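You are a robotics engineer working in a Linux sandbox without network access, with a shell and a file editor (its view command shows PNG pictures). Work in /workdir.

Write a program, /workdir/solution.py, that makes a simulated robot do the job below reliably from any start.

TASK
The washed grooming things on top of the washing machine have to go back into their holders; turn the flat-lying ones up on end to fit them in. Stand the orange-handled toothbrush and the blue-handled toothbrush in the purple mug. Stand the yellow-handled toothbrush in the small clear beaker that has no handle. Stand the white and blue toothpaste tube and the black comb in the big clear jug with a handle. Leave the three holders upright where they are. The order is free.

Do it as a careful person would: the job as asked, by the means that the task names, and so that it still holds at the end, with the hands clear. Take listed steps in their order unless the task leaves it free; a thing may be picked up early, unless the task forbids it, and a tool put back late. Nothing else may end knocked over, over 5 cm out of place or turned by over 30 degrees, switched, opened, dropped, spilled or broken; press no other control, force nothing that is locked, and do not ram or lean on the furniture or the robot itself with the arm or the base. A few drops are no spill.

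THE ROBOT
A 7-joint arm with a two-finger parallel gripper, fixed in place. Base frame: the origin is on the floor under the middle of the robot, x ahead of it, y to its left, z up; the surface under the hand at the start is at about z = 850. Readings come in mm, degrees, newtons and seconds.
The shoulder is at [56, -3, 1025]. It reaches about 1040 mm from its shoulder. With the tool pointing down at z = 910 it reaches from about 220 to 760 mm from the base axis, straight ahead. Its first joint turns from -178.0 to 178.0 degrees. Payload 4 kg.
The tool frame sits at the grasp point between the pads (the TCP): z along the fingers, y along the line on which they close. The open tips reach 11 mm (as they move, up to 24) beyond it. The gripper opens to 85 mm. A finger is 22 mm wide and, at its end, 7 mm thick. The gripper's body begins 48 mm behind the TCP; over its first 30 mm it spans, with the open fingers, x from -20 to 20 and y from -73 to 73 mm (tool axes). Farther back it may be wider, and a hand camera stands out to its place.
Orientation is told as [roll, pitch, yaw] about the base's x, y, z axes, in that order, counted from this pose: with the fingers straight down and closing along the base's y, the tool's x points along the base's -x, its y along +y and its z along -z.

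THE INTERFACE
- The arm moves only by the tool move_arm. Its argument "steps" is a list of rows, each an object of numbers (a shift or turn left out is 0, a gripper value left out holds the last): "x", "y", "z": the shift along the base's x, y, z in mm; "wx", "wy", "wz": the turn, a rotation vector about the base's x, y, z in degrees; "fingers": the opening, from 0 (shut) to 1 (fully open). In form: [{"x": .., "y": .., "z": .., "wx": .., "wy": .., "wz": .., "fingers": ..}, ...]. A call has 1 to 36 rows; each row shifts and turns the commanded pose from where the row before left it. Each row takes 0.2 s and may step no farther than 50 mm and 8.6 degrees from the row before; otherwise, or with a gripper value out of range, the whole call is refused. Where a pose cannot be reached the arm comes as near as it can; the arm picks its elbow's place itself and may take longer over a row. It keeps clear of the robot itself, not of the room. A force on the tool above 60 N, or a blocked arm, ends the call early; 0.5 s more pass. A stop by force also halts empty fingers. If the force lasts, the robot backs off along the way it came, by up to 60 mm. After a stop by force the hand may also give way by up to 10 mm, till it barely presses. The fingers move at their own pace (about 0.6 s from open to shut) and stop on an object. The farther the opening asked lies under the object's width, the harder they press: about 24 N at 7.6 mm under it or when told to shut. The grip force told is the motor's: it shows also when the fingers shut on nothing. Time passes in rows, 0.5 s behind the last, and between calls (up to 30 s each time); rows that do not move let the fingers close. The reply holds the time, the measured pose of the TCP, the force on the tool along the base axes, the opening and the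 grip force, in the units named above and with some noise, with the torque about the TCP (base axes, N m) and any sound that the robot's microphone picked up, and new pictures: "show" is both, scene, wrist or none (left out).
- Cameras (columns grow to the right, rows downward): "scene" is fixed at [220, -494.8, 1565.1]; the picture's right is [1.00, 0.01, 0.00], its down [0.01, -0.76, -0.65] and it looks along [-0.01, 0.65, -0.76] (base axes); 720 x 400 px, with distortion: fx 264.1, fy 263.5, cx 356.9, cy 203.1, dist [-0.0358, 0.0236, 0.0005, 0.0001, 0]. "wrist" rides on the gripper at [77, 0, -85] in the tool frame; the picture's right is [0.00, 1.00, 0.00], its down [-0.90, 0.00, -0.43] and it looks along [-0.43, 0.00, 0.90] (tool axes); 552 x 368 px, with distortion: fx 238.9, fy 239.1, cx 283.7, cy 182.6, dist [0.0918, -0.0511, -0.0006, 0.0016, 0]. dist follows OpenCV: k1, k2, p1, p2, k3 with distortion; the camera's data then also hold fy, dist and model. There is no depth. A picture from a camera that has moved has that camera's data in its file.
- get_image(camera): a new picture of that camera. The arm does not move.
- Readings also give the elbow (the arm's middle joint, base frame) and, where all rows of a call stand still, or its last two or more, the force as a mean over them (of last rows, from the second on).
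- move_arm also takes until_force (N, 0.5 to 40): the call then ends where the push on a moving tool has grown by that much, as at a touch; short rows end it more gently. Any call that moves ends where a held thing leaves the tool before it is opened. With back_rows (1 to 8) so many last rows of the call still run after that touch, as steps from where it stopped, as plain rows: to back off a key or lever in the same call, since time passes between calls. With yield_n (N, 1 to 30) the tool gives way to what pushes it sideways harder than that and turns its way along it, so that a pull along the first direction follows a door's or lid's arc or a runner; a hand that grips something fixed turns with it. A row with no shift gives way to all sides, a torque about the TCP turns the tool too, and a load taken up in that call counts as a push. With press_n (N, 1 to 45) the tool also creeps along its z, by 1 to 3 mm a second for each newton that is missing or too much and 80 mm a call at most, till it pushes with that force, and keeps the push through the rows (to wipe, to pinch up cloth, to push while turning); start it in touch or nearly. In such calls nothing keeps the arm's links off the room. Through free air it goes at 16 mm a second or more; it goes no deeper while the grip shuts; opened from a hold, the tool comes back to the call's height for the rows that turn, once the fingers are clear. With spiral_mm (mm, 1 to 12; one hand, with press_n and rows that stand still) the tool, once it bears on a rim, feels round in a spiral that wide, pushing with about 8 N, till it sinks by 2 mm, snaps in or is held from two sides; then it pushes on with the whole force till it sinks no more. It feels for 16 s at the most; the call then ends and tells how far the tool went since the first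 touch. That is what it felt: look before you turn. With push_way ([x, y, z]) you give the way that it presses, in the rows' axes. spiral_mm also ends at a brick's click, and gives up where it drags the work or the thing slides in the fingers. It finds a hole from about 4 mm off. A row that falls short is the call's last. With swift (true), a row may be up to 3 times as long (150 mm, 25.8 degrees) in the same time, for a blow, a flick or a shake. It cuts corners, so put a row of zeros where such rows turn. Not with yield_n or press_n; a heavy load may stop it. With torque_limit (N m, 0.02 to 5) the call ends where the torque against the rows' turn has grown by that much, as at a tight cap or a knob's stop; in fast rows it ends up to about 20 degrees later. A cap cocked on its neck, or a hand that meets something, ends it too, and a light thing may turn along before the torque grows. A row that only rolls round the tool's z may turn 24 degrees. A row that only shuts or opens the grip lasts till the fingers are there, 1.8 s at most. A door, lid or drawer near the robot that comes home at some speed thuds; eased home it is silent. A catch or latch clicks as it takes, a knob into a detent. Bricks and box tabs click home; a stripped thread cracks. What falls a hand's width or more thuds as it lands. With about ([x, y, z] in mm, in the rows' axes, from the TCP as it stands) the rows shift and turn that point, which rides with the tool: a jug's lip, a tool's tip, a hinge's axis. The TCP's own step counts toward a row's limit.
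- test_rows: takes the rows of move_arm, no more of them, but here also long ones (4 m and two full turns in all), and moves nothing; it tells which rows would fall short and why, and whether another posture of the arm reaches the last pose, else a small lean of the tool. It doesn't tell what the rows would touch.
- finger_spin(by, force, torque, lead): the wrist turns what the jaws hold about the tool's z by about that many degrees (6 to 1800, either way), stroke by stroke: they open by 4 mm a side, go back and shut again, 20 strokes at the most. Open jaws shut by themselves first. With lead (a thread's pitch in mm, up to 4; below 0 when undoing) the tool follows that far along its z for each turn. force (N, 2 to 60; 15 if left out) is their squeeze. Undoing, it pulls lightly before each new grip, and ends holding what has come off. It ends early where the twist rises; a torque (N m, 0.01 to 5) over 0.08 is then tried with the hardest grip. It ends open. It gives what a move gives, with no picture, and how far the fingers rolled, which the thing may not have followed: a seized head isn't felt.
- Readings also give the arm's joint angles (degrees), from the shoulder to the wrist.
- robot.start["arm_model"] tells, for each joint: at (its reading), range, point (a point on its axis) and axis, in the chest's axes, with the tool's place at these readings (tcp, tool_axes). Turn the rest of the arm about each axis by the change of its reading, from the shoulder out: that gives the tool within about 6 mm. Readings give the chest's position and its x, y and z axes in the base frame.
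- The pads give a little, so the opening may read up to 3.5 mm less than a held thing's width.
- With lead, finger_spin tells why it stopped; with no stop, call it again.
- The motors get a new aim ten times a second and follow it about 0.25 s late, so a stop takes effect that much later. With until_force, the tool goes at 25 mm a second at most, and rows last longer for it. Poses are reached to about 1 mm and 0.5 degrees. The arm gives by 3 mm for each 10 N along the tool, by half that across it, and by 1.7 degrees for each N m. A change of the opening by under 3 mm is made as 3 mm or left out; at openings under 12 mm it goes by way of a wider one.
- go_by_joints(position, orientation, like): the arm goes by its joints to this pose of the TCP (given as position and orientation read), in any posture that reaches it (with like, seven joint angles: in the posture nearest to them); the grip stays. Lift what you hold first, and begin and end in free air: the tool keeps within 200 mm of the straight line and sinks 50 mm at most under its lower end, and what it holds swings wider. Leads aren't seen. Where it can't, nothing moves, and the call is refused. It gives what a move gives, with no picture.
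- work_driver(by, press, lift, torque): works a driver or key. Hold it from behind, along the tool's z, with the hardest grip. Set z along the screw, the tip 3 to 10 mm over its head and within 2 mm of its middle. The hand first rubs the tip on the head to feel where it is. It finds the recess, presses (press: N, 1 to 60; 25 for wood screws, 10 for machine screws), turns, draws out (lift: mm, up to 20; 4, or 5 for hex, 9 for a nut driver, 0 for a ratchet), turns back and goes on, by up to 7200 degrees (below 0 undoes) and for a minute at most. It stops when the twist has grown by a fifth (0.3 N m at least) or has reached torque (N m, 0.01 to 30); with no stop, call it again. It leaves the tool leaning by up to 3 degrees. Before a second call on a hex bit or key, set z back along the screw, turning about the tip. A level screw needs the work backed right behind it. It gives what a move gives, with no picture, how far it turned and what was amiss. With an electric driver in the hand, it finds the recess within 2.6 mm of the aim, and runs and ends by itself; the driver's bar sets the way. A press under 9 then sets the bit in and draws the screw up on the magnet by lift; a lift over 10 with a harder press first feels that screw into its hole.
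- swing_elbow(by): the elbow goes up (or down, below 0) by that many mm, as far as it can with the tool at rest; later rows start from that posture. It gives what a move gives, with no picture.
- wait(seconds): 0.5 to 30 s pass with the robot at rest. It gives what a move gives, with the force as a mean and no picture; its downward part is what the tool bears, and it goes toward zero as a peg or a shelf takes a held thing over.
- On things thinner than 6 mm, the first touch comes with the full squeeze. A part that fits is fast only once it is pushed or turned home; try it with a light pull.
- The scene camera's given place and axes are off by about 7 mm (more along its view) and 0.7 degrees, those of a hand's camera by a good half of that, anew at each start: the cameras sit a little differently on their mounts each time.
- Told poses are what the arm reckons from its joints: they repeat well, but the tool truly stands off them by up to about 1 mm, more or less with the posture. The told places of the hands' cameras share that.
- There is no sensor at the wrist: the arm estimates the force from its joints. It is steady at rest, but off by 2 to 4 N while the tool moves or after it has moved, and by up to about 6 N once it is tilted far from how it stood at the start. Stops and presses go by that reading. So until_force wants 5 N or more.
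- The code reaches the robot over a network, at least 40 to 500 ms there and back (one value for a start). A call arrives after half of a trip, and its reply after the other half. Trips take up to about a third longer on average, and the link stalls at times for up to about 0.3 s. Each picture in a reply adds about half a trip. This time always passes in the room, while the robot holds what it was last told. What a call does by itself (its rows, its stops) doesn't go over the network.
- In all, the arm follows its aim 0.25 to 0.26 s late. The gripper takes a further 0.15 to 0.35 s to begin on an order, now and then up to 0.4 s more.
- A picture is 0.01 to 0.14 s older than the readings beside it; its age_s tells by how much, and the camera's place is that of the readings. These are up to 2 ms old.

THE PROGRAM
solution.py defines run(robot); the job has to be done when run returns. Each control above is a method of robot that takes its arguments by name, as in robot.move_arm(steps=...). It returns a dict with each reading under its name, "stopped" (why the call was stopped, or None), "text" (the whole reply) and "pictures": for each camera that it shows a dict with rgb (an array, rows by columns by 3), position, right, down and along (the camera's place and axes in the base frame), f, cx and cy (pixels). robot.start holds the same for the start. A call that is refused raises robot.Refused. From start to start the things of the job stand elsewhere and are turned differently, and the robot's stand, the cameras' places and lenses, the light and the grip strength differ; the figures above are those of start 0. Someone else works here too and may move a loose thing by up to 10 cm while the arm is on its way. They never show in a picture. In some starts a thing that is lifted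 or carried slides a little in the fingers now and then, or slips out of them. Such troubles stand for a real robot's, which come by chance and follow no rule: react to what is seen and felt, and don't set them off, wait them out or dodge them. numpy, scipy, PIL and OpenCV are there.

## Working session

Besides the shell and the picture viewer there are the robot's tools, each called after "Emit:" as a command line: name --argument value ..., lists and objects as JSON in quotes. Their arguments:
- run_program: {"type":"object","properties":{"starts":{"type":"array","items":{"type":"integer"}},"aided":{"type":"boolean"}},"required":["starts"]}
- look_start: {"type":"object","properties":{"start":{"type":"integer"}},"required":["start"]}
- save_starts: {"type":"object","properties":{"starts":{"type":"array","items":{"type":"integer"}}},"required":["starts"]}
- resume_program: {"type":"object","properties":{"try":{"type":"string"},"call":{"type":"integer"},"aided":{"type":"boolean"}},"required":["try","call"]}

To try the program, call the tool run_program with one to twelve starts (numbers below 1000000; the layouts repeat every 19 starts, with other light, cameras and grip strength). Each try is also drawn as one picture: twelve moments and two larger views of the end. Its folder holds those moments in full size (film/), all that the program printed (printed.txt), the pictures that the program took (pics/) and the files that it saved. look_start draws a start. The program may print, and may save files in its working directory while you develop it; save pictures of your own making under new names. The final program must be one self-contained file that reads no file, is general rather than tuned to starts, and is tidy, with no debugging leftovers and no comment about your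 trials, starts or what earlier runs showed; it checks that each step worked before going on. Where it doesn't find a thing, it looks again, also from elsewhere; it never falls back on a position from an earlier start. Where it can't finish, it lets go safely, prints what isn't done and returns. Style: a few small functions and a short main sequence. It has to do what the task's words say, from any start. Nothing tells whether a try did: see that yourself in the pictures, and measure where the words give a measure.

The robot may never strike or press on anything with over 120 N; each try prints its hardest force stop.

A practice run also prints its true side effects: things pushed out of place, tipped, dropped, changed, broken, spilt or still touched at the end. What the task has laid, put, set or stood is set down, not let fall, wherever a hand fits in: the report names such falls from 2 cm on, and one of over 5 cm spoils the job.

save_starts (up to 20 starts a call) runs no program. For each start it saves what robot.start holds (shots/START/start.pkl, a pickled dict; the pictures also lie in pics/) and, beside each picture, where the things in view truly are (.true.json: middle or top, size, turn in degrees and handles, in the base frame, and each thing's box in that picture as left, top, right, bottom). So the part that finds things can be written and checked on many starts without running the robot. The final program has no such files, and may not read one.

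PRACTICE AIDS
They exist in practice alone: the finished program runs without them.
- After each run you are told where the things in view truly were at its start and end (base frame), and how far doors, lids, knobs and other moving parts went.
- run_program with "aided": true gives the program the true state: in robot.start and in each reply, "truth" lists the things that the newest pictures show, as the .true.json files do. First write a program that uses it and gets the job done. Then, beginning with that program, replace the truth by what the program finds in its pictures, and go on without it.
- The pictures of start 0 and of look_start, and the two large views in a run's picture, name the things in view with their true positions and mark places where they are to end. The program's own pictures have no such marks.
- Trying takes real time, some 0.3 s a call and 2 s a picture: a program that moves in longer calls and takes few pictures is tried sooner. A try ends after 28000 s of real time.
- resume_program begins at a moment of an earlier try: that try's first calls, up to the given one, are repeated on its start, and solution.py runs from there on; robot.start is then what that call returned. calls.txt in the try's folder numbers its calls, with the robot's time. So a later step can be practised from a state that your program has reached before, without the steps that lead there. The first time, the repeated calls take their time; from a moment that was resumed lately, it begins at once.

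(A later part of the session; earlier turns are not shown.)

Emit:
run_program --starts '[48,49,50,51,52,53,54,55,56,57,58,59]'

```text
start 48: the program ran to its end; ended at 567 s after 219 calls; force stops 0; side effects: none; picture: runs/031_start48/film.png
truly, at the start (base frame, mm): toothbrush middle [454.0, 71.0, 856.0], turned 67.0 degrees; purple tooth mug middle [467.0, 409.0, 894.0], turned 49.0 degrees; toothbrush middle [523.0, 128.0, 856.0], turned 67.0 degrees; mint paste tube middle [607.0, 464.0, 929.0], turned -171.0 degrees; measuring jug middle [590.0, 242.0, 913.0], turned 54.0 degrees; comb middle [396.0, 268.0, 852.0], turned -32.0 degrees; toothbrush middle [321.0, 260.0, 856.0], turned 67.0 degrees; rinsing beaker middle [223.0, 413.0, 893.0], turned 96.0 degrees; mouthwash bottle cap middle [601.0, -134.0, 1051.0], turned -45.0 degrees; mouthwash bottle middle [601.0, -134.0, 974.0], turned -45.0 degrees; cold cream jar lid middle [686.0, -64.0, 939.0], turned -35.0 degrees; cold cream jar middle [686.0, -64.0, 916.0], turned -35.0 degrees
truly, at the end (base frame, mm): toothbrush middle [488.0, 394.0, 937.0], turned -39.0 degrees; purple tooth mug middle [467.0, 409.0, 894.0], turned 50.0 degrees; toothbrush middle [496.0, 406.0, 946.0], turned -4.0 degrees; mint paste tube middle [607.0, 272.0, 933.0], turned 177.0 degrees; measuring jug middle [590.0, 242.0, 913.0], turned 54.0 degrees; comb middle [603.0, 253.0, 933.0], turned 86.0 degrees; toothbrush middle [249.0, 410.0, 939.0], turned 6.0 degrees; rinsing beaker middle [224.0, 413.0, 893.0], turned 96.0 degrees; hair wax jar lid middle [474.0, 544.0, 883.0], turned -45.0 degrees
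truly, parts that move: washer tap lever turns from 0 (shut) to 90 (open) degrees: 90 at the start, 90 to 90 on the way, 90 at the end; washing machine programme dial turns from 0 (shut) to 300 (open) degrees: 0 at the start, 0 to 0 on the way, 0 at the end; washing machine soap drawer slides from 0 (shut) to 160 (open) mm: 0 at the start, 0 to 0 on the way, 0 at the end; hand soap bottle pump slides from 0 (shut) to 13 (open) mm: -0 at the start, -0 to -0 on the way, -0 at the end; ultrasonic cleaner lid turns from 0 (shut) to 100 (open) degrees: -0 at the start, -0 to -0 on the way, -0 at the end
Putting the toothpaste tube in the jug.
Putting the comb in the jug.
Putting the blue toothbrush in the mug.
Putting the orange toothbrush in the mug.
Putting the yellow toothbrush in the beaker.

start 49: the program ran to its end; ended at 513 s after 215 calls; force stops 0; side effects: none; picture: runs/031_start49/film.png
truly, at the start (base frame, mm): toothbrush middle [489.0, 106.0, 856.0], turned 68.0 degrees; purple tooth mug middle [453.0, 388.0, 894.0], turned -36.0 degrees; toothbrush middle [558.0, 164.0, 856.0], turned 68.0 degrees; mint paste tube middle [307.0, 580.0, 929.0], turned -152.0 degrees; measuring jug middle [695.0, 279.0, 913.0], turned 55.0 degrees; comb middle [233.0, 374.0, 852.0], turned -135.0 degrees; toothbrush middle [356.0, 295.0, 856.0], turned 68.0 degrees; rinsing beaker middle [439.0, 695.0, 893.0], turned 113.0 degrees
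truly, at the end (base frame, mm): toothbrush middle [461.0, 364.0, 941.0], turned -48.0 degrees; purple tooth mug middle [453.0, 388.0, 894.0], turned -35.0 degrees; toothbrush middle [470.0, 369.0, 937.0], turned -49.0 degrees; mint paste tube middle [708.0, 308.0, 933.0], turned 156.0 degrees; measuring jug middle [695.0, 279.0, 913.0], turned 55.0 degrees; comb middle [701.0, 289.0, 933.0], turned -115.0 degrees; toothbrush middle [462.0, 702.0, 939.0], turned 25.0 degrees; rinsing beaker middle [439.0, 695.0, 893.0], turned 113.0 degrees
truly, parts that move: washing machine soap drawer slides from 0 (shut) to 160 (open) mm: 0 at the start, 0 to 0 on the way, 0 at the end; washing machine programme dial turns from 0 (shut) to 300 (open) degrees: 0 at the start, 0 to 0 on the way, 0 at the end; ultrasonic cleaner lid turns from 0 (shut) to 100 (open) degrees: -0 at the start, -0 to -0 on the way, -0 at the end; washer tap lever turns from 0 (shut) to 90 (open) degrees: 90 at the start, 90 to 90 on the way, 90 at the end; hand soap bottle pump slides from 0 (shut) to 13 (open) mm: -0 at the start, -0 to -0 on the way, -0 at the end; basin tap lever turns from 0 (shut) to 28 (open) degrees: -0 at the start, -0 to -0 on the way, -0 at the end
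Putting the toothpaste tube in the jug.
Putting the comb in the jug.
Putting the blue toothbrush in the mug.
Putting the orange toothbrush in the mug.
Putting the yellow toothbrush in the beaker.

start 50: the program ran to its end; ended at 460 s after 217 calls; force stops 0; side effects: none; picture: runs/031_start50/film.png
truly, at the start (base frame, mm): toothbrush middle [489.0, 106.0, 856.0], turned 68.0 degrees; purple tooth mug middle [551.0, 291.0, 894.0], turned -3.0 degrees; toothbrush middle [558.0, 164.0, 856.0], turned 68.0 degrees; mint paste tube middle [536.0, 665.0, 929.0], turned -101.0 degrees; measuring jug middle [681.0, 351.0, 913.0], turned 139.0 degrees; comb middle [343.0, 539.0, 852.0], turned 74.0 degrees; toothbrush middle [356.0, 295.0, 856.0], turned 68.0 degrees; rinsing beaker middle [225.0, 394.0, 893.0], turned 85.0 degrees; washing machine programme dial middle [257.0, 201.0, 760.0], turned to 0.0 degrees (shut 0.0, open 300.0); mouthwash bottle cap middle [636.0, -99.0, 1051.0], turned -45.0 degrees
truly, at the end (base frame, mm): toothbrush middle [577.0, 283.0, 940.0], turned -26.0 degrees; purple tooth mug middle [551.0, 291.0, 894.0], turned -3.0 degrees; toothbrush middle [568.0, 272.0, 937.0], turned -40.0 degrees; mint paste tube middle [675.0, 362.0, 933.0], turned -119.0 degrees; measuring jug middle [681.0, 351.0, 913.0], turned 139.0 degrees; comb middle [639.0, 380.0, 933.0], turned -32.0 degrees; toothbrush middle [250.0, 389.0, 939.0], turned -5.0 degrees; rinsing beaker middle [226.0, 394.0, 893.0], turned 85.0 degrees
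truly, parts that move: washing machine programme dial turns from 0 (shut) to 300 (open) degrees: 0 at the start, 0 to 0 on the way, 0 at the end; washing machine soap drawer slides from 0 (shut) to 160 (open) mm: 0 at the start, 0 to 0 on the way, 0 at the end; washer tap lever turns from 0 (shut) to 90 (open) degrees: 90 at the start, 90 to 90 on the way, 90 at the end; hand soap bottle pump slides from 0 (shut) to 13 (open) mm: -0 at the start, -0 to -0 on the way, -0 at the end; ultrasonic cleaner lid turns from 0 (shut) to 100 (open) degrees: -0 at the start, -0 to -0 on the way, -0 at the end
Putting the toothpaste tube in the jug.
Putting the comb in the jug.
Putting the blue toothbrush in the mug.
Putting the orange toothbrush in the mug.
Putting the yellow toothbrush in the beaker.

start 51: the program ran to its end; ended at 514 s after 214 calls; force stops 0; side effects: none; picture: runs/031_start51/film.png
truly, at the start (base frame, mm): toothbrush middle [418.0, 106.0, 856.0], turned 68.0 degrees; purple tooth mug middle [476.0, 357.0, 894.0], turned 141.0 degrees; toothbrush middle [487.0, 164.0, 856.0], turned 68.0 degrees; mint paste tube middle [424.0, 673.0, 929.0], turned 98.0 degrees; measuring jug middle [624.0, 374.0, 913.0], turned 134.0 degrees; comb middle [395.0, 333.0, 852.0], turned -46.0 degrees; toothbrush middle [286.0, 295.0, 856.0], turned 68.0 degrees; rinsing beaker middle [287.0, 601.0, 893.0], turned 21.0 degrees; washing machine soap drawer middle [128.0, 405.0, 747.0], slid to 0.0 (shut 0.0, open 160.0)
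truly, at the end (base frame, mm): toothbrush middle [484.0, 329.0, 940.0], turned -33.0 degrees; purple tooth mug middle [476.0, 356.0, 894.0], turned 141.0 degrees; toothbrush middle [495.0, 338.0, 937.0], turned -35.0 degrees; mint paste tube middle [624.0, 385.0, 933.0], turned 68.0 degrees; measuring jug middle [624.0, 374.0, 913.0], turned 134.0 degrees; comb middle [604.0, 388.0, 933.0], turned 163.0 degrees; toothbrush middle [311.0, 611.0, 939.0], turned 39.0 degrees; rinsing beaker middle [287.0, 601.0, 893.0], turned 21.0 degrees; hair wax jar lid middle [438.0, 580.0, 883.0], turned -45.0 degrees
truly, parts that move: washing machine soap drawer slides from 0 (shut) to 160 (open) mm: 0 at the start, 0 to 0 on the way, 0 at the end; washer tap lever turns from 0 (shut) to 90 (open) degrees: 90 at the start, 90 to 90 on the way, 90 at the end; hand soap bottle pump slides from 0 (shut) to 13 (open) mm: -0 at the start, -0 to -0 on the way, -0 at the end; ultrasonic cleaner lid turns from 0 (shut) to 100 (open) degrees: -0 at the start, -0 to -0 on the way, -0 at the end; ultrasonic cleaner start button slides from 0 (shut) to 3 (open) mm: -0 at the start, -0 to -0 on the way, -0 at the end; basin tap lever turns from 0 (shut) to 28 (open) degrees: -0 at the start, -0 to -0 on the way, -0 at the end
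Putting the toothpaste tube in the jug.
Putting the comb in the jug.
Putting the blue toothbrush in the mug.
Putting the orange toothbrush in the mug.
Putting the yellow toothbrush in the beaker.

start 52: the program ran to its end; ended at 505 s after 214 calls; force stops 0; side effects: none; picture: runs/031_start52/film.png
truly, at the start (base frame, mm): toothbrush middle [489.0, 35.0, 856.0], turned 67.0 degrees; purple tooth mug middle [585.0, 402.0, 894.0], turned -145.0 degrees; toothbrush middle [558.0, 93.0, 856.0], turned 67.0 degrees; mint paste tube middle [448.0, 626.0, 929.0], turned -170.0 degrees; measuring jug middle [657.0, 182.0, 913.0], turned -178.0 degrees; comb middle [451.0, 297.0, 852.0], turned 159.0 degrees; toothbrush middle [357.0, 224.0, 856.0], turned 67.0 degrees; rinsing beaker middle [333.0, 398.0, 893.0], turned 119.0 degrees; hair wax jar lid middle [509.0, 509.0, 883.0], turned -45.0 degrees; hair wax jar middle [509.0, 509.0, 867.0], turned -45.0 degrees; washing machine soap drawer middle [199.0, 334.0, 747.0], slid to 0.0 (shut 0.0, open 160.0); washing machine programme dial middle [257.0, 130.0, 760.0], turned to 0.0 degrees (shut 0.0, open 300.0)
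truly, at the end (base frame, mm): toothbrush middle [607.0, 384.0, 942.0], turned -11.0 degrees; purple tooth mug middle [586.0, 402.0, 894.0], turned -145.0 degrees; toothbrush middle [610.0, 395.0, 937.0], turned -19.0 degrees; mint paste tube middle [643.0, 194.0, 933.0], turned 150.0 degrees; measuring jug middle [657.0, 182.0, 913.0], turned -178.0 degrees; comb middle [636.0, 178.0, 933.0], turned -121.0 degrees; toothbrush middle [357.0, 394.0, 939.0], turned -7.0 degrees; rinsing beaker middle [333.0, 398.0, 893.0], turned 119.0 degrees; hair wax jar lid middle [509.0, 509.0, 883.0], turned -45.0 degrees
truly, parts that move: washing machine soap drawer slides from 0 (shut) to 160 (open) mm: 0 at the start, 0 to 0 on the way, 0 at the end; washing machine programme dial turns from 0 (shut) to 300 (open) degrees: 0 at the start, 0 to 0 on the way, 0 at the end; washer tap lever turns from 0 (shut) to 90 (open) degrees: 90 at the start, 90 to 90 on the way, 90 at the end; hand soap bottle pump slides from 0 (shut) to 13 (open) mm: -0 at the start, -0 to -0 on the way, -0 at the end; basin tap lever turns from 0 (shut) to 28 (open) degrees: -0 at the start, -0 to -0 on the way, -0 at the end; ultrasonic cleaner lid turns from 0 (shut) to 100 (open) degrees: -0 at the start, -0 to -0 on the way, -0 at the end
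Putting the toothpaste tube in the jug.
Putting the comb in the jug.
Putting the blue toothbrush in the mug.
Putting the orange toothbrush in the mug.
Putting the yellow toothbrush in the beaker.

start 53: the program ran to its end; ended at 621 s after 258 calls; force stops 0; side effects: none; picture: runs/031_start53/film.png
truly, at the start (base frame, mm): toothbrush middle [454.0, 71.0, 856.0], turned 68.0 degrees; purple tooth mug middle [486.0, 422.0, 894.0], turned 95.0 degrees; toothbrush middle [523.0, 129.0, 856.0], turned 68.0 degrees; mint paste tube middle [355.0, 598.0, 929.0], turned 9.0 degrees; measuring jug middle [644.0, 278.0, 913.0], turned -16.0 degrees; comb middle [398.0, 365.0, 852.0], turned 130.0 degrees; toothbrush middle [321.0, 260.0, 856.0], turned 68.0 degrees; rinsing beaker middle [194.0, 404.0, 893.0], turned -147.0 degrees; mouthwash bottle cap middle [601.0, -134.0, 1051.0], turned -45.0 degrees; mouthwash bottle middle [601.0, -134.0, 974.0], turned -45.0 degrees; cold cream jar lid middle [686.0, -63.0, 939.0], turned -35.0 degrees; cold cream jar middle [686.0, -63.0, 916.0], turned -35.0 degrees
truly, at the end (base frame, mm): toothbrush middle [512.0, 429.0, 938.0], turned 24.0 degrees; purple tooth mug middle [486.0, 422.0, 894.0], turned 95.0 degrees; toothbrush middle [512.0, 415.0, 937.0], turned 5.0 degrees; mint paste tube middle [670.0, 278.0, 933.0], turned -25.0 degrees; measuring jug middle [644.0, 278.0, 913.0], turned -16.0 degrees; comb middle [662.0, 265.0, 933.0], turned 65.0 degrees; toothbrush middle [218.0, 399.0, 939.0], turned -3.0 degrees; rinsing beaker middle [194.0, 404.0, 893.0], turned -147.0 degrees; hair wax jar lid middle [474.0, 545.0, 883.0], turned -45.0 degrees
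truly, parts that move: washing machine soap drawer slides from 0 (shut) to 160 (open) mm: 0 at the start, 0 to 0 on the way, 0 at the end; washer tap lever turns from 0 (shut) to 90 (open) degrees: 90 at the start, 90 to 90 on the way, 90 at the end; ultrasonic cleaner lid turns from 0 (shut) to 100 (open) degrees: -0 at the start, -0 to -0 on the way, -0 at the end; washing machine programme dial turns from 0 (shut) to 300 (open) degrees: 0 at the start, 0 to 0 on the way, 0 at the end; hand soap bottle pump slides from 0 (shut) to 13 (open) mm: -0 at the start, -0 to -0 on the way, -0 at the end; basin tap lever turns from 0 (shut) to 28 (open) degrees: -0 at the start, -0 to -0 on the way, -0 at the end
Putting the toothpaste tube in the jug.
Setback: the fingers met something.
Putting the toothpaste tube in the jug.
Putting the comb in the jug.
Putting the blue toothbrush in the mug.
Putting the orange toothbrush in the mug.
Putting the yellow toothbrush in the beaker.

start 54: the program ran to its end; ended at 575 s after 219 calls; force stops 0; side effects: none; picture: runs/031_start54/film.png
truly, at the start (base frame, mm): toothbrush middle [418.0, 106.0, 856.0], turned 68.0 degrees; purple tooth mug middle [573.0, 501.0, 894.0], turned -130.0 degrees; toothbrush middle [487.0, 164.0, 856.0], turned 68.0 degrees; mint paste tube middle [195.0, 549.0, 929.0], turned -127.0 degrees; measuring jug middle [622.0, 348.0, 913.0], turned 1.0 degrees; comb middle [480.0, 278.0, 852.0], turned 157.0 degrees; toothbrush middle [286.0, 295.0, 856.0], turned 68.0 degrees; rinsing beaker middle [94.0, 459.0, 893.0], turned 58.0 degrees; mouthwash bottle cap middle [566.0, -99.0, 1051.0], turned -45.0 degrees; mouthwash bottle middle [566.0, -99.0, 974.0], turned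 -45.0 degrees; cold cream jar lid middle [651.0, -28.0, 939.0], turned -35.0 degrees; cold cream jar middle [651.0, -28.0, 916.0], turned -35.0 degrees
truly, at the end (base frame, mm): toothbrush middle [600.0, 508.0, 939.0], turned 34.0 degrees; purple tooth mug middle [573.0, 501.0, 894.0], turned -130.0 degrees; toothbrush middle [597.0, 494.0, 937.0], turned -4.0 degrees; mint paste tube middle [647.0, 351.0, 933.0], turned 168.0 degrees; measuring jug middle [622.0, 348.0, 913.0], turned 1.0 degrees; comb middle [633.0, 323.0, 934.0], turned -115.0 degrees; toothbrush middle [75.0, 475.0, 939.0], turned 149.0 degrees; rinsing beaker middle [94.0, 459.0, 893.0], turned 58.0 degrees; hair wax jar lid middle [438.0, 580.0, 883.0], turned -45.0 degrees
truly, parts that move: washing machine soap drawer slides from 0 (shut) to 160 (open) mm: 0 at the start, 0 to 0 on the way, 0 at the end; washer tap lever turns from 0 (shut) to 90 (open) degrees: 90 at the start, 90 to 90 on the way, 90 at the end; ultrasonic cleaner lid turns from 0 (shut) to 100 (open) degrees: -0 at the start, -0 to -0 on the way, -0 at the end; washing machine programme dial turns from 0 (shut) to 300 (open) degrees: 0 at the start, 0 to 0 on the way, 0 at the end; hand soap bottle pump slides from 0 (shut) to 13 (open) mm: -0 at the start, -0 to -0 on the way, -0 at the end; tumble dryer water tank slides from 0 (shut) to 200 (open) mm: 0 at the start, 0 to 0 on the way, 0 at the end
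Putting the toothpaste tube in the jug.
Putting the comb in the jug.
Putting the blue toothbrush in the mug.
Putting the orange toothbrush in the mug.
Putting the yellow toothbrush in the beaker.

start 55: the program ran to its end; ended at 505 s after 213 calls; force stops 0; side effects: none; picture: runs/031_start55/film.png
truly, at the start (base frame, mm): toothbrush middle [489.0, 35.0, 856.0], turned 68.0 degrees; purple tooth mug middle [577.0, 415.0, 894.0], turned -39.0 degrees; toothbrush middle [558.0, 93.0, 856.0], turned 68.0 degrees; mint paste tube middle [379.0, 551.0, 929.0], turned -130.0 degrees; measuring jug middle [670.0, 187.0, 913.0], turned -177.0 degrees; comb middle [443.0, 283.0, 852.0], turned 122.0 degrees; toothbrush middle [356.0, 224.0, 856.0], turned 68.0 degrees; rinsing beaker middle [290.0, 499.0, 893.0], turned 74.0 degrees; washing machine programme dial middle [257.0, 130.0, 760.0], turned to 0.0 degrees (shut 0.0, open 300.0); washing machine soap drawer middle [199.0, 334.0, 747.0], slid to 0.0 (shut 0.0, open 160.0); hair wax jar lid middle [509.0, 509.0, 883.0], turned -45.0 degrees
truly, at the end (base frame, mm): toothbrush middle [597.0, 396.0, 941.0], turned -6.0 degrees; purple tooth mug middle [577.0, 415.0, 894.0], turned -39.0 degrees; toothbrush middle [602.0, 408.0, 937.0], turned -17.0 degrees; mint paste tube middle [658.0, 198.0, 933.0], turned 163.0 degrees; measuring jug middle [670.0, 187.0, 913.0], turned -177.0 degrees; comb middle [647.0, 180.0, 933.0], turned 64.0 degrees; toothbrush middle [316.0, 501.0, 939.0], turned 20.0 degrees; rinsing beaker middle [290.0, 499.0, 893.0], turned 74.0 degrees; hair wax jar lid middle [509.0, 509.0, 883.0], turned -45.0 degrees
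truly, parts that move: washing machine programme dial turns from 0 (shut) to 300 (open) degrees: 0 at the start, 0 to 0 on the way, 0 at the end; washing machine soap drawer slides from 0 (shut) to 160 (open) mm: 0 at the start, 0 to 0 on the way, 0 at the end; washer tap lever turns from 0 (shut) to 90 (open) degrees: 90 at the start, 90 to 90 on the way, 90 at the end; hand soap bottle pump slides from 0 (shut) to 13 (open) mm: -0 at the start, -0 to -0 on the way, -0 at the end; ultrasonic cleaner lid turns from 0 (shut) to 100 (open) degrees: -0 at the start, -0 to -0 on the way, -0 at the end; ultrasonic cleaner start button slides from 0 (shut) to 3 (open) mm: -0 at the start, -0 to -0 on the way, -0 at the end; tumble dryer water tank slides from 0 (shut) to 200 (open) mm: 0 at the start, 0 to 0 on the way, 0 at the end
Putting the toothpaste tube in the jug.
Putting the comb in the jug.
Putting the blue toothbrush in the mug.
Putting the orange toothbrush in the mug.
Putting the yellow toothbrush in the beaker.

start 56: the program ran to its end; ended at 503 s after 216 calls; force stops 0; side effects: none; picture: runs/031_start56/film.png
truly, at the start (base frame, mm): toothbrush middle [524.0, 71.0, 856.0], turned 68.0 degrees; purple tooth mug middle [703.0, 469.0, 894.0], turned -39.0 degrees; toothbrush middle [593.0, 129.0, 856.0], turned 68.0 degrees; mint paste tube middle [437.0, 545.0, 929.0], turned -43.0 degrees; measuring jug middle [724.0, 306.0, 913.0], turned 40.0 degrees; comb middle [369.0, 220.0, 852.0], turned -47.0 degrees; toothbrush middle [392.0, 260.0, 856.0], turned 68.0 degrees; rinsing beaker middle [591.0, 398.0, 893.0], turned 79.0 degrees; hair wax jar lid middle [544.0, 545.0, 883.0], turned -45.0 degrees; washing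 machine programme dial middle [292.0, 166.0, 760.0], turned to 0.0 degrees (shut 0.0, open 300.0); hair wax jar middle [544.0, 545.0, 867.0], turned -45.0 degrees
truly, at the end (base frame, mm): toothbrush middle [729.0, 475.0, 938.0], turned 14.0 degrees; purple tooth mug middle [704.0, 470.0, 894.0], turned -39.0 degrees; toothbrush middle [730.0, 456.0, 945.0], turned -21.0 degrees; mint paste tube middle [752.0, 318.0, 933.0], turned -85.0 degrees; measuring jug middle [724.0, 306.0, 913.0], turned 40.0 degrees; comb middle [734.0, 320.0, 933.0], turned 3.0 degrees; toothbrush middle [615.0, 393.0, 939.0], turned -10.0 degrees; rinsing beaker middle [591.0, 398.0, 893.0], turned 79.0 degrees
truly, parts that move: washing machine programme dial turns from 0 (shut) to 300 (open) degrees: 0 at the start, 0 to 0 on the way, 0 at the end; washing machine soap drawer slides from 0 (shut) to 160 (open) mm: 0 at the start, 0 to 0 on the way, 0 at the end; washer tap lever turns from 0 (shut) to 90 (open) degrees: 90 at the start, 90 to 90 on the way, 90 at the end; ultrasonic cleaner lid turns from 0 (shut) to 100 (open) degrees: -0 at the start, -0 to -0 on the way, -0 at the end; hand soap bottle pump slides from 0 (shut) to 13 (open) mm: -0 at the start, -0 to -0 on the way, -0 at the end; ultrasonic cleaner start button slides from 0 (shut) to 3 (open) mm: -0 at the start, -0 to -0 on the way, -0 at the end
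Putting the toothpaste tube in the jug.
Putting the comb in the jug.
Putting the blue toothbrush in the mug.
Putting the orange toothbrush in the mug.
Putting the yellow toothbrush in the beaker.

start 57: the program ran to its end; ended at 495 s after 215 calls; force stops 0; side effects: none; picture: runs/031_start57/film.png
truly, at the start (base frame, mm): toothbrush middle [421.0, -221.0, 856.0], turned 22.0 degrees; purple tooth mug middle [679.0, -16.0, 894.0], turned -98.0 degrees; toothbrush middle [510.0, -229.0, 856.0], turned 22.0 degrees; mint paste tube middle [506.0, 224.0, 929.0], turned -176.0 degrees; measuring jug middle [638.0, -225.0, 913.0], turned -167.0 degrees; comb middle [574.0, -10.0, 852.0], turned 63.0 degrees; toothbrush middle [461.0, 6.0, 856.0], turned 22.0 degrees; rinsing beaker middle [732.0, 201.0, 893.0], turned 142.0 degrees; washing machine programme dial middle [324.0, 10.0, 760.0], turned to 0.0 degrees (shut 0.0, open 300.0); washing machine soap drawer middle [427.0, 195.0, 747.0], slid to 0.0 (shut 0.0, open 160.0)
truly, at the end (base frame, mm): toothbrush middle [676.0, -44.0, 940.0], turned -67.0 degrees; purple tooth mug middle [679.0, -16.0, 894.0], turned -98.0 degrees; toothbrush middle [689.0, -40.0, 937.0], turned -54.0 degrees; mint paste tube middle [631.0, -225.0, 933.0], turned 113.0 degrees; measuring jug middle [638.0, -225.0, 913.0], turned -167.0 degrees; comb middle [614.0, -232.0, 933.0], turned -155.0 degrees; toothbrush middle [753.0, 185.0, 939.0], turned -20.0 degrees; rinsing beaker middle [732.0, 201.0, 893.0], turned 142.0 degrees
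truly, parts that move: washing machine programme dial turns from 0 (shut) to 300 (open) degrees: 0 at the start, 0 to 0 on the way, 0 at the end; washing machine soap drawer slides from 0 (shut) to 160 (open) mm: 0 at the start, 0 to 0 on the way, 0 at the end; washer tap lever turns from 0 (shut) to 90 (open) degrees: 90 at the start, 90 to 90 on the way, 90 at the end; washing machine start button slides from 0 (shut) to 3 (open) mm: -0 at the start, -0 to -0 on the way, -0 at the end; washing machine power button slides from 0 (shut) to 3 (open) mm: -0 at the start, -0 to -0 on the way, -0 at the end; hand soap bottle pump slides from 0 (shut) to 13 (open) mm: -0 at the start, -0 to -0 on the way, -0 at the end; ultrasonic cleaner lid turns from 0 (shut) to 100 (open) degrees: -0 at the start, -0 to -0 on the way, -0 at the end; ultrasonic cleaner start button slides from 0 (shut) to 3 (open) mm: -0 at the start, -0 to -0 on the way, -0 at the end
Putting the toothpaste tube in the jug.
Putting the comb in the jug.
Putting the blue toothbrush in the mug.
Putting the orange toothbrush in the mug.
Putting the yellow toothbrush in the beaker.

start 58: the program ran to its end; ended at 701 s after 324 calls; force stops 0; side effects: none; picture: runs/031_start58/film.png
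truly, at the start (base frame, mm): toothbrush middle [489.0, 106.0, 856.0], turned 68.0 degrees; purple tooth mug middle [580.0, 502.0, 894.0], turned -138.0 degrees; toothbrush middle [558.0, 164.0, 856.0], turned 68.0 degrees; mint paste tube middle [477.0, 692.0, 929.0], turned 123.0 degrees; measuring jug middle [692.0, 275.0, 913.0], turned 27.0 degrees; comb middle [368.0, 476.0, 852.0], turned 54.0 degrees; toothbrush middle [356.0, 295.0, 856.0], turned 68.0 degrees; rinsing beaker middle [265.0, 494.0, 893.0], turned -139.0 degrees; washing machine soap drawer middle [199.0, 405.0, 747.0], slid to 0.0 (shut 0.0, open 160.0); washing machine programme dial middle [257.0, 201.0, 760.0], turned to 0.0 degrees (shut 0.0, open 300.0)
truly, at the end (base frame, mm): toothbrush middle [603.0, 486.0, 940.0], turned 1.0 degrees; purple tooth mug middle [580.0, 502.0, 894.0], turned -138.0 degrees; toothbrush middle [605.0, 499.0, 937.0], turned -8.0 degrees; mint paste tube middle [760.0, 270.0, 933.0], turned -90.0 degrees; measuring jug middle [726.0, 264.0, 913.0], turned 19.0 degrees; comb middle [739.0, 268.0, 933.0], turned 179.0 degrees; toothbrush middle [291.0, 496.0, 939.0], turned 23.0 degrees; rinsing beaker middle [265.0, 494.0, 893.0], turned -139.0 degrees
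truly, parts that move: washing machine soap drawer slides from 0 (shut) to 160 (open) mm: 0 at the start, 0 to 0 on the way, 0 at the end; washing machine programme dial turns from 0 (shut) to 300 (open) degrees: 0 at the start, 0 to 0 on the way, 0 at the end; washer tap lever turns from 0 (shut) to 90 (open) degrees: 90 at the start, 90 to 90 on the way, 90 at the end; ultrasonic cleaner lid turns from 0 (shut) to 100 (open) degrees: -0 at the start, -0 to -0 on the way, -0 at the end; ultrasonic cleaner start button slides from 0 (shut) to 3 (open) mm: -0 at the start, -0 to -0 on the way, -0 at the end; hand soap bottle pump slides from 0 (shut) to 13 (open) mm: -0 at the start, -0 to -0 on the way, -0 at the end; tumble dryer water tank slides from 0 (shut) to 200 (open) mm: 0 at the start, 0 to 0 on the way, 0 at the end
Putting the toothpaste tube in the jug.
Setback: it slipped out of the fingers.
Putting the toothpaste tube in the jug.
Putting the comb in the jug.
Putting the blue toothbrush in the mug.
Putting the orange toothbrush in the mug.
Putting the yellow toothbrush in the beaker.

start 59: the program ran to its end; ended at 546 s after 217 calls; force stops 0; side effects: none; picture: runs/031_start59/film.png
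truly, at the start (base frame, mm): toothbrush middle [454.0, 71.0, 856.0], turned 68.0 degrees; purple tooth mug middle [559.0, 422.0, 894.0], turned -159.0 degrees; toothbrush middle [523.0, 129.0, 856.0], turned 68.0 degrees; mint paste tube middle [324.0, 542.0, 929.0], turned -174.0 degrees; measuring jug middle [696.0, 267.0, 913.0], turned -46.0 degrees; comb middle [565.0, 188.0, 852.0], turned -49.0 degrees; toothbrush middle [321.0, 260.0, 856.0], turned 68.0 degrees; rinsing beaker middle [249.0, 469.0, 893.0], turned 116.0 degrees; mouthwash bottle cap middle [601.0, -134.0, 1051.0], turned -45.0 degrees; mouthwash bottle middle [601.0, -134.0, 974.0], turned -45.0 degrees; cold cream jar lid middle [686.0, -63.0, 939.0], turned -35.0 degrees; cold cream jar middle [686.0, -63.0, 916.0], turned -35.0 degrees; washing machine programme dial middle [222.0, 166.0, 760.0], turned to 0.0 degrees (shut 0.0, open 300.0)
truly, at the end (base frame, mm): toothbrush middle [586.0, 431.0, 938.0], turned 47.0 degrees; purple tooth mug middle [559.0, 422.0, 894.0], turned -159.0 degrees; toothbrush middle [585.0, 416.0, 937.0], turned 3.0 degrees; mint paste tube middle [715.0, 253.0, 933.0], turned 164.0 degrees; measuring jug middle [696.0, 267.0, 913.0], turned -46.0 degrees; comb middle [705.0, 236.0, 933.0], turned -113.0 degrees; toothbrush middle [275.0, 470.0, 939.0], turned 11.0 degrees; rinsing beaker middle [250.0, 469.0, 893.0], turned 116.0 degrees; hair wax jar lid middle [474.0, 545.0, 883.0], turned -45.0 degrees
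truly, parts that move: washing machine programme dial turns from 0 (shut) to 300 (open) degrees: 0 at the start, 0 to 0 on the way, 0 at the end; washer tap lever turns from 0 (shut) to 90 (open) degrees: 90 at the start, 90 to 90 on the way, 90 at the end; ultrasonic cleaner lid turns from 0 (shut) to 100 (open) degrees: -0 at the start, -0 to -0 on the way, -0 at the end; washing machine soap drawer slides from 0 (shut) to 160 (open) mm: 0 at the start, 0 to 0 on the way, 0 at the end; hand soap bottle pump slides from 0 (shut) to 13 (open) mm: -0 at the start, -0 to -0 on the way, -0 at the end; ultrasonic cleaner start button slides from 0 (shut) to 3 (open) mm: -0 at the start, -0 to -0 on the way, -0 at the end
Putting the toothpaste tube in the jug.
Putting the comb in the jug.
Putting the blue toothbrush in the mug.
Putting the orange toothbrush in the mug.
Putting the yellow toothbrush in the beaker.
```

```bash
cd /workdir && md5sum main.py solution.py && wc -l solution.py && ls runs | tail -15 && for s in 53 58; do echo "== $s"; ls runs/031_start$s; cat runs/031_start$s/printed.txt; done
```

```text
ea687a795323409bbcff7d40835d0933  main.py
ea687a795323409bbcff7d40835d0933  solution.py
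1184 solution.py
030_start45
030_start46
030_start47
031_start48
031_start49
031_start50
031_start51
031_start52
031_start53
031_start54
031_start55
031_start56
031_start57
031_start58
031_start59
== 53
calls.txt
film
film.png
pics
printed.txt
solution.py
Putting the toothpaste tube in the jug.
Setback: the fingers met something.
Putting the toothpaste tube in the jug.
Putting the comb in the jug.
Putting the blue toothbrush in the mug.
Putting the orange toothbrush in the mug.
Putting the yellow toothbrush in the beaker.
== 58
calls.txt
film
film.png
pics
printed.txt
solution.py
Putting the toothpaste tube in the jug.
Setback: it slipped out of the fingers.
Putting the toothpaste tube in the jug.
Putting the comb in the jug.
Putting the blue toothbrush in the mug.
Putting the orange toothbrush in the mug.
Putting the yellow toothbrush in the beaker.
```

View /workdir/runs/031_start58/film.png

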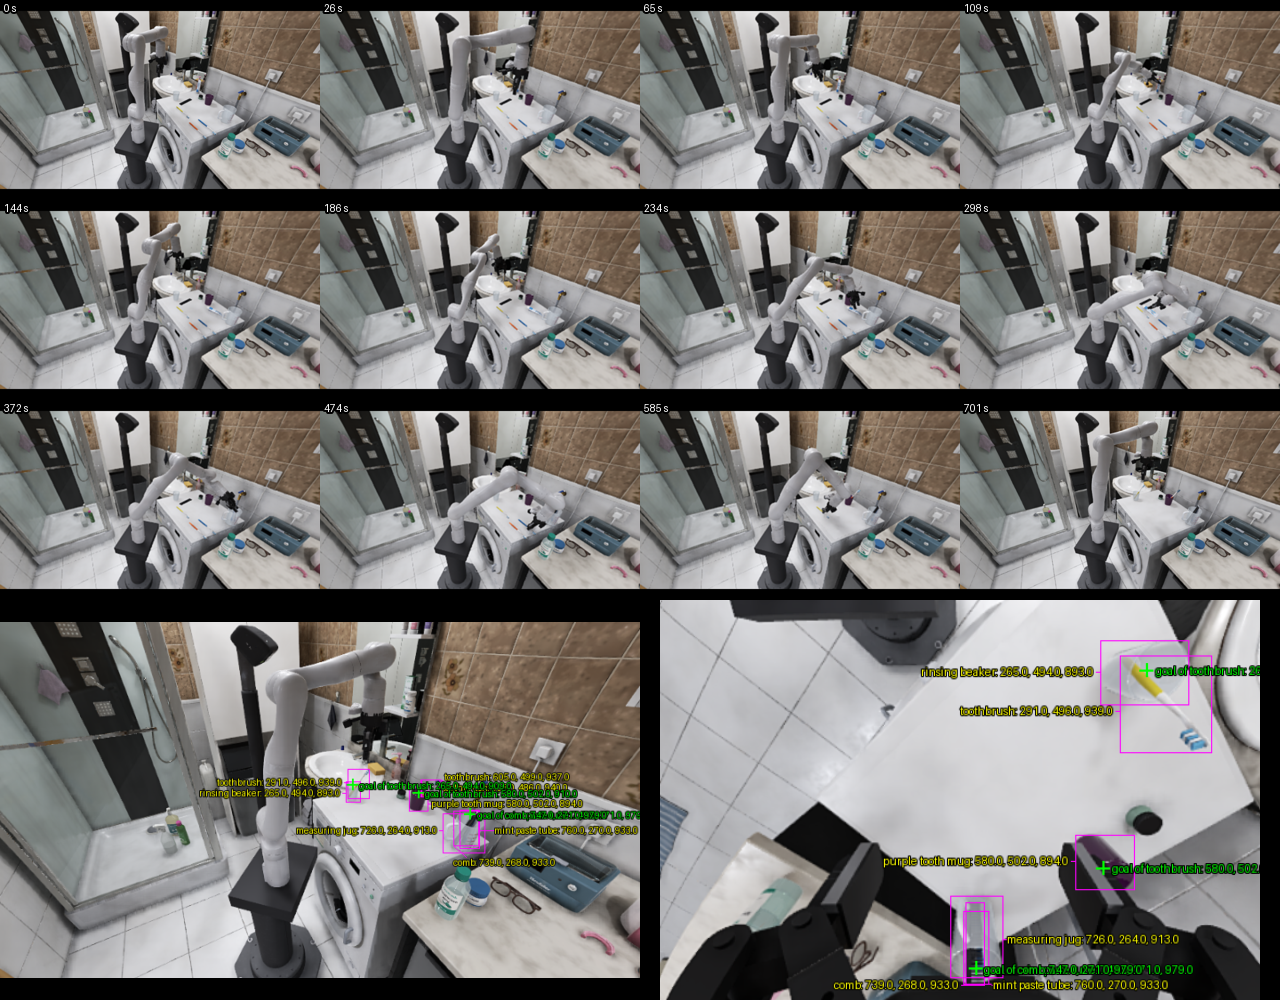

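```bash
cd /workdir && wc -l runs/031_start58/calls.txt && cut -c1-170 runs/031_start58/calls.txt | head -150; ls runs/031_start58/pics | grep png | tr '\n' ' '; ls runs/031_start58/film
```

```text
324 runs/031_start58/calls.txt
1 1.0 s move_arm
2 1.7 s move_arm
3 3.9 s go_by_joints
4 6.4 s move_arm
5 7.2 s move_arm
6 9.7 s move_arm
7 10.4 s move_arm
8 13.8 s move_arm
9 14.5 s move_arm
10 18.8 s move_arm
11 19.5 s move_arm
12 22.0 s move_arm
13 22.7 s move_arm
14 26.0 s move_arm
15 26.7 s move_arm
16 29.1 s move_arm
17 30.7 s move_arm
18 33.5 s move_arm
19 34.2 s move_arm
20 36.7 s move_arm
21 37.5 s move_arm
22 42.4 s move_arm
23 43.2 s move_arm
24 46.5 s move_arm
25 47.2 s move_arm
26 52.6 s move_arm
27 53.4 s move_arm
28 56.8 s move_arm
29 57.5 s move_arm
30 64.5 s move_arm
31 65.3 s move_arm
32 68.7 s move_arm
33 69.4 s move_arm
34 91.6 s move_arm
35 92.8 s move_arm
36 94.5 s move_arm
37 96.0 s move_arm
38 98.2 s move_arm
39 101.1 s move_arm
40 102.5 s move_arm
41 103.5 s wait
42 104.5 s move_arm
43 105.5 s wait
44 106.8 s move_arm
45 107.9 s wait
46 109.3 s move_arm
47 110.4 s wait
48 111.7 s move_arm
49 112.7 s wait
50 114.3 s move_arm
51 115.0 s move_arm
52 119.6 s move_arm
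53 120.8 s move_arm
54 122.3 s move_arm
55 126.2 s go_by_joints
56 128.3 s move_arm
57 129.1 s move_arm
58 131.6 s move_arm
59 132.3 s move_arm
60 134.8 s move_arm
61 135.5 s move_arm
62 137.4 s move_arm
63 138.2 s move_arm
64 140.8 s move_arm
65 141.6 s move_arm
66 144.1 s move_arm
67 144.8 s move_arm
68 149.8 s move_arm
69 150.5 s move_arm
70 153.8 s move_arm
71 154.6 s move_arm
72 159.9 s move_arm
73 160.6 s move_arm
74 163.9 s move_arm
75 164.7 s move_arm
76 171.5 s move_arm
77 172.3 s move_arm
78 175.6 s move_arm
79 176.3 s move_arm
80 181.5 s move_arm
81 182.3 s move_arm
82 185.7 s move_arm
83 186.4 s move_arm
84 192.4 s move_arm
85 193.2 s move_arm
86 197.1 s move_arm
87 197.9 s move_arm
88 222.3 s move_arm
89 227.7 s move_arm
90 228.9 s move_arm
91 229.7 s move_arm
92 230.4 s move_arm
93 233.4 s move_arm
94 234.1 s move_arm
95 236.8 s move_arm
96 239.0 s move_arm
97 242.4 s move_arm
98 243.5 s wait
99 244.2 s move_arm
100 245.4 s move_arm
101 246.4 s wait
102 247.7 s move_arm
103 248.8 s wait
104 250.0 s move_arm
105 251.1 s wait
106 252.8 s move_arm
107 253.9 s wait
108 255.5 s move_arm
109 256.5 s wait
110 257.7 s move_arm
111 258.7 s wait
112 265.6 s move_arm
113 269.0 s move_arm
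114 272.5 s move_arm
115 273.6 s wait
116 274.7 s move_arm
117 276.0 s move_arm
118 282.7 s move_arm
119 288.8 s move_arm
120 289.8 s move_arm
121 290.6 s move_arm
122 291.3 s move_arm
123 294.6 s move_arm
124 295.3 s move_arm
125 297.9 s move_arm
126 300.0 s move_arm
127 303.1 s move_arm
128 304.1 s wait
129 304.9 s move_arm
130 306.1 s move_arm
131 307.1 s wait
132 308.4 s move_arm
133 309.4 s wait
134 310.7 s move_arm
135 311.7 s wait
136 312.7 s move_arm
137 313.8 s wait
138 315.2 s move_arm
139 316.3 s wait
140 317.9 s move_arm
141 319.0 s wait
142 325.4 s move_arm
143 330.0 s move_arm
144 333.3 s move_arm
145 334.3 s wait
146 335.3 s move_arm
147 336.4 s move_arm
148 338.9 s move_arm
149 340.2 s move_arm
150 341.2 s move_arm
000_scene.png 000_wrist.png 006_wrist.png 008_wrist.png 011_wrist.png 013_wrist.png 016_wrist.png 019_wrist.png 021_wrist.png 024_wrist.png 026_wrist.png 029_wrist.png 031_wrist.png 034_wrist.png 036_wrist.png 039_wrist.png 041_wrist.png 046_wrist.png 063_wrist.png 071_wrist.png 073_wrist.png 076_wrist.png 078_wrist.png 080_wrist.png 083_wrist.png 085_wrist.png 088_wrist.png 090_wrist.png 093_wrist.png 095_wrist.png 098_wrist.png 100_wrist.png 103_wrist.png 105_wrist.png 108_wrist.png 114_wrist.png 116_wrist.png 148_wrist.png 150_wrist.png 180_wrist.png 193_wrist.png 195_wrist.png 206_wrist.png 208_wrist.png 213_wrist.png 215_wrist.png 224_wrist.png 227_wrist.png 238_wrist.png 240_wrist.png 244_wrist.png 246_wrist.png 256_wrist.png 258_wrist.png 269_wrist.png 271_wrist.png 275_wrist.png 277_wrist.png 287_wrist.png 289_wrist.png 300_wrist.png 302_wrist.png 306_wrist.png 308_wrist.png 318_wrist.png 320_wrist.png 332_wrist.png 334_wrist.png 339_wrist.png 341_wrist.png 343_wrist.png 345_wrist.png 348_wrist.png 350_wrist.png 352_wrist.png 354_wrist.png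 356_wrist.png 358_wrist.png 360_wrist.png 363_wrist.png 00_0s.png
01_26s.png
02_65s.png
03_109s.png
04_144s.png
05_186s.png
06_234s.png
07_298s.png
08_372s.png
09_474s.png
10_585s.png
11_701s.png
```

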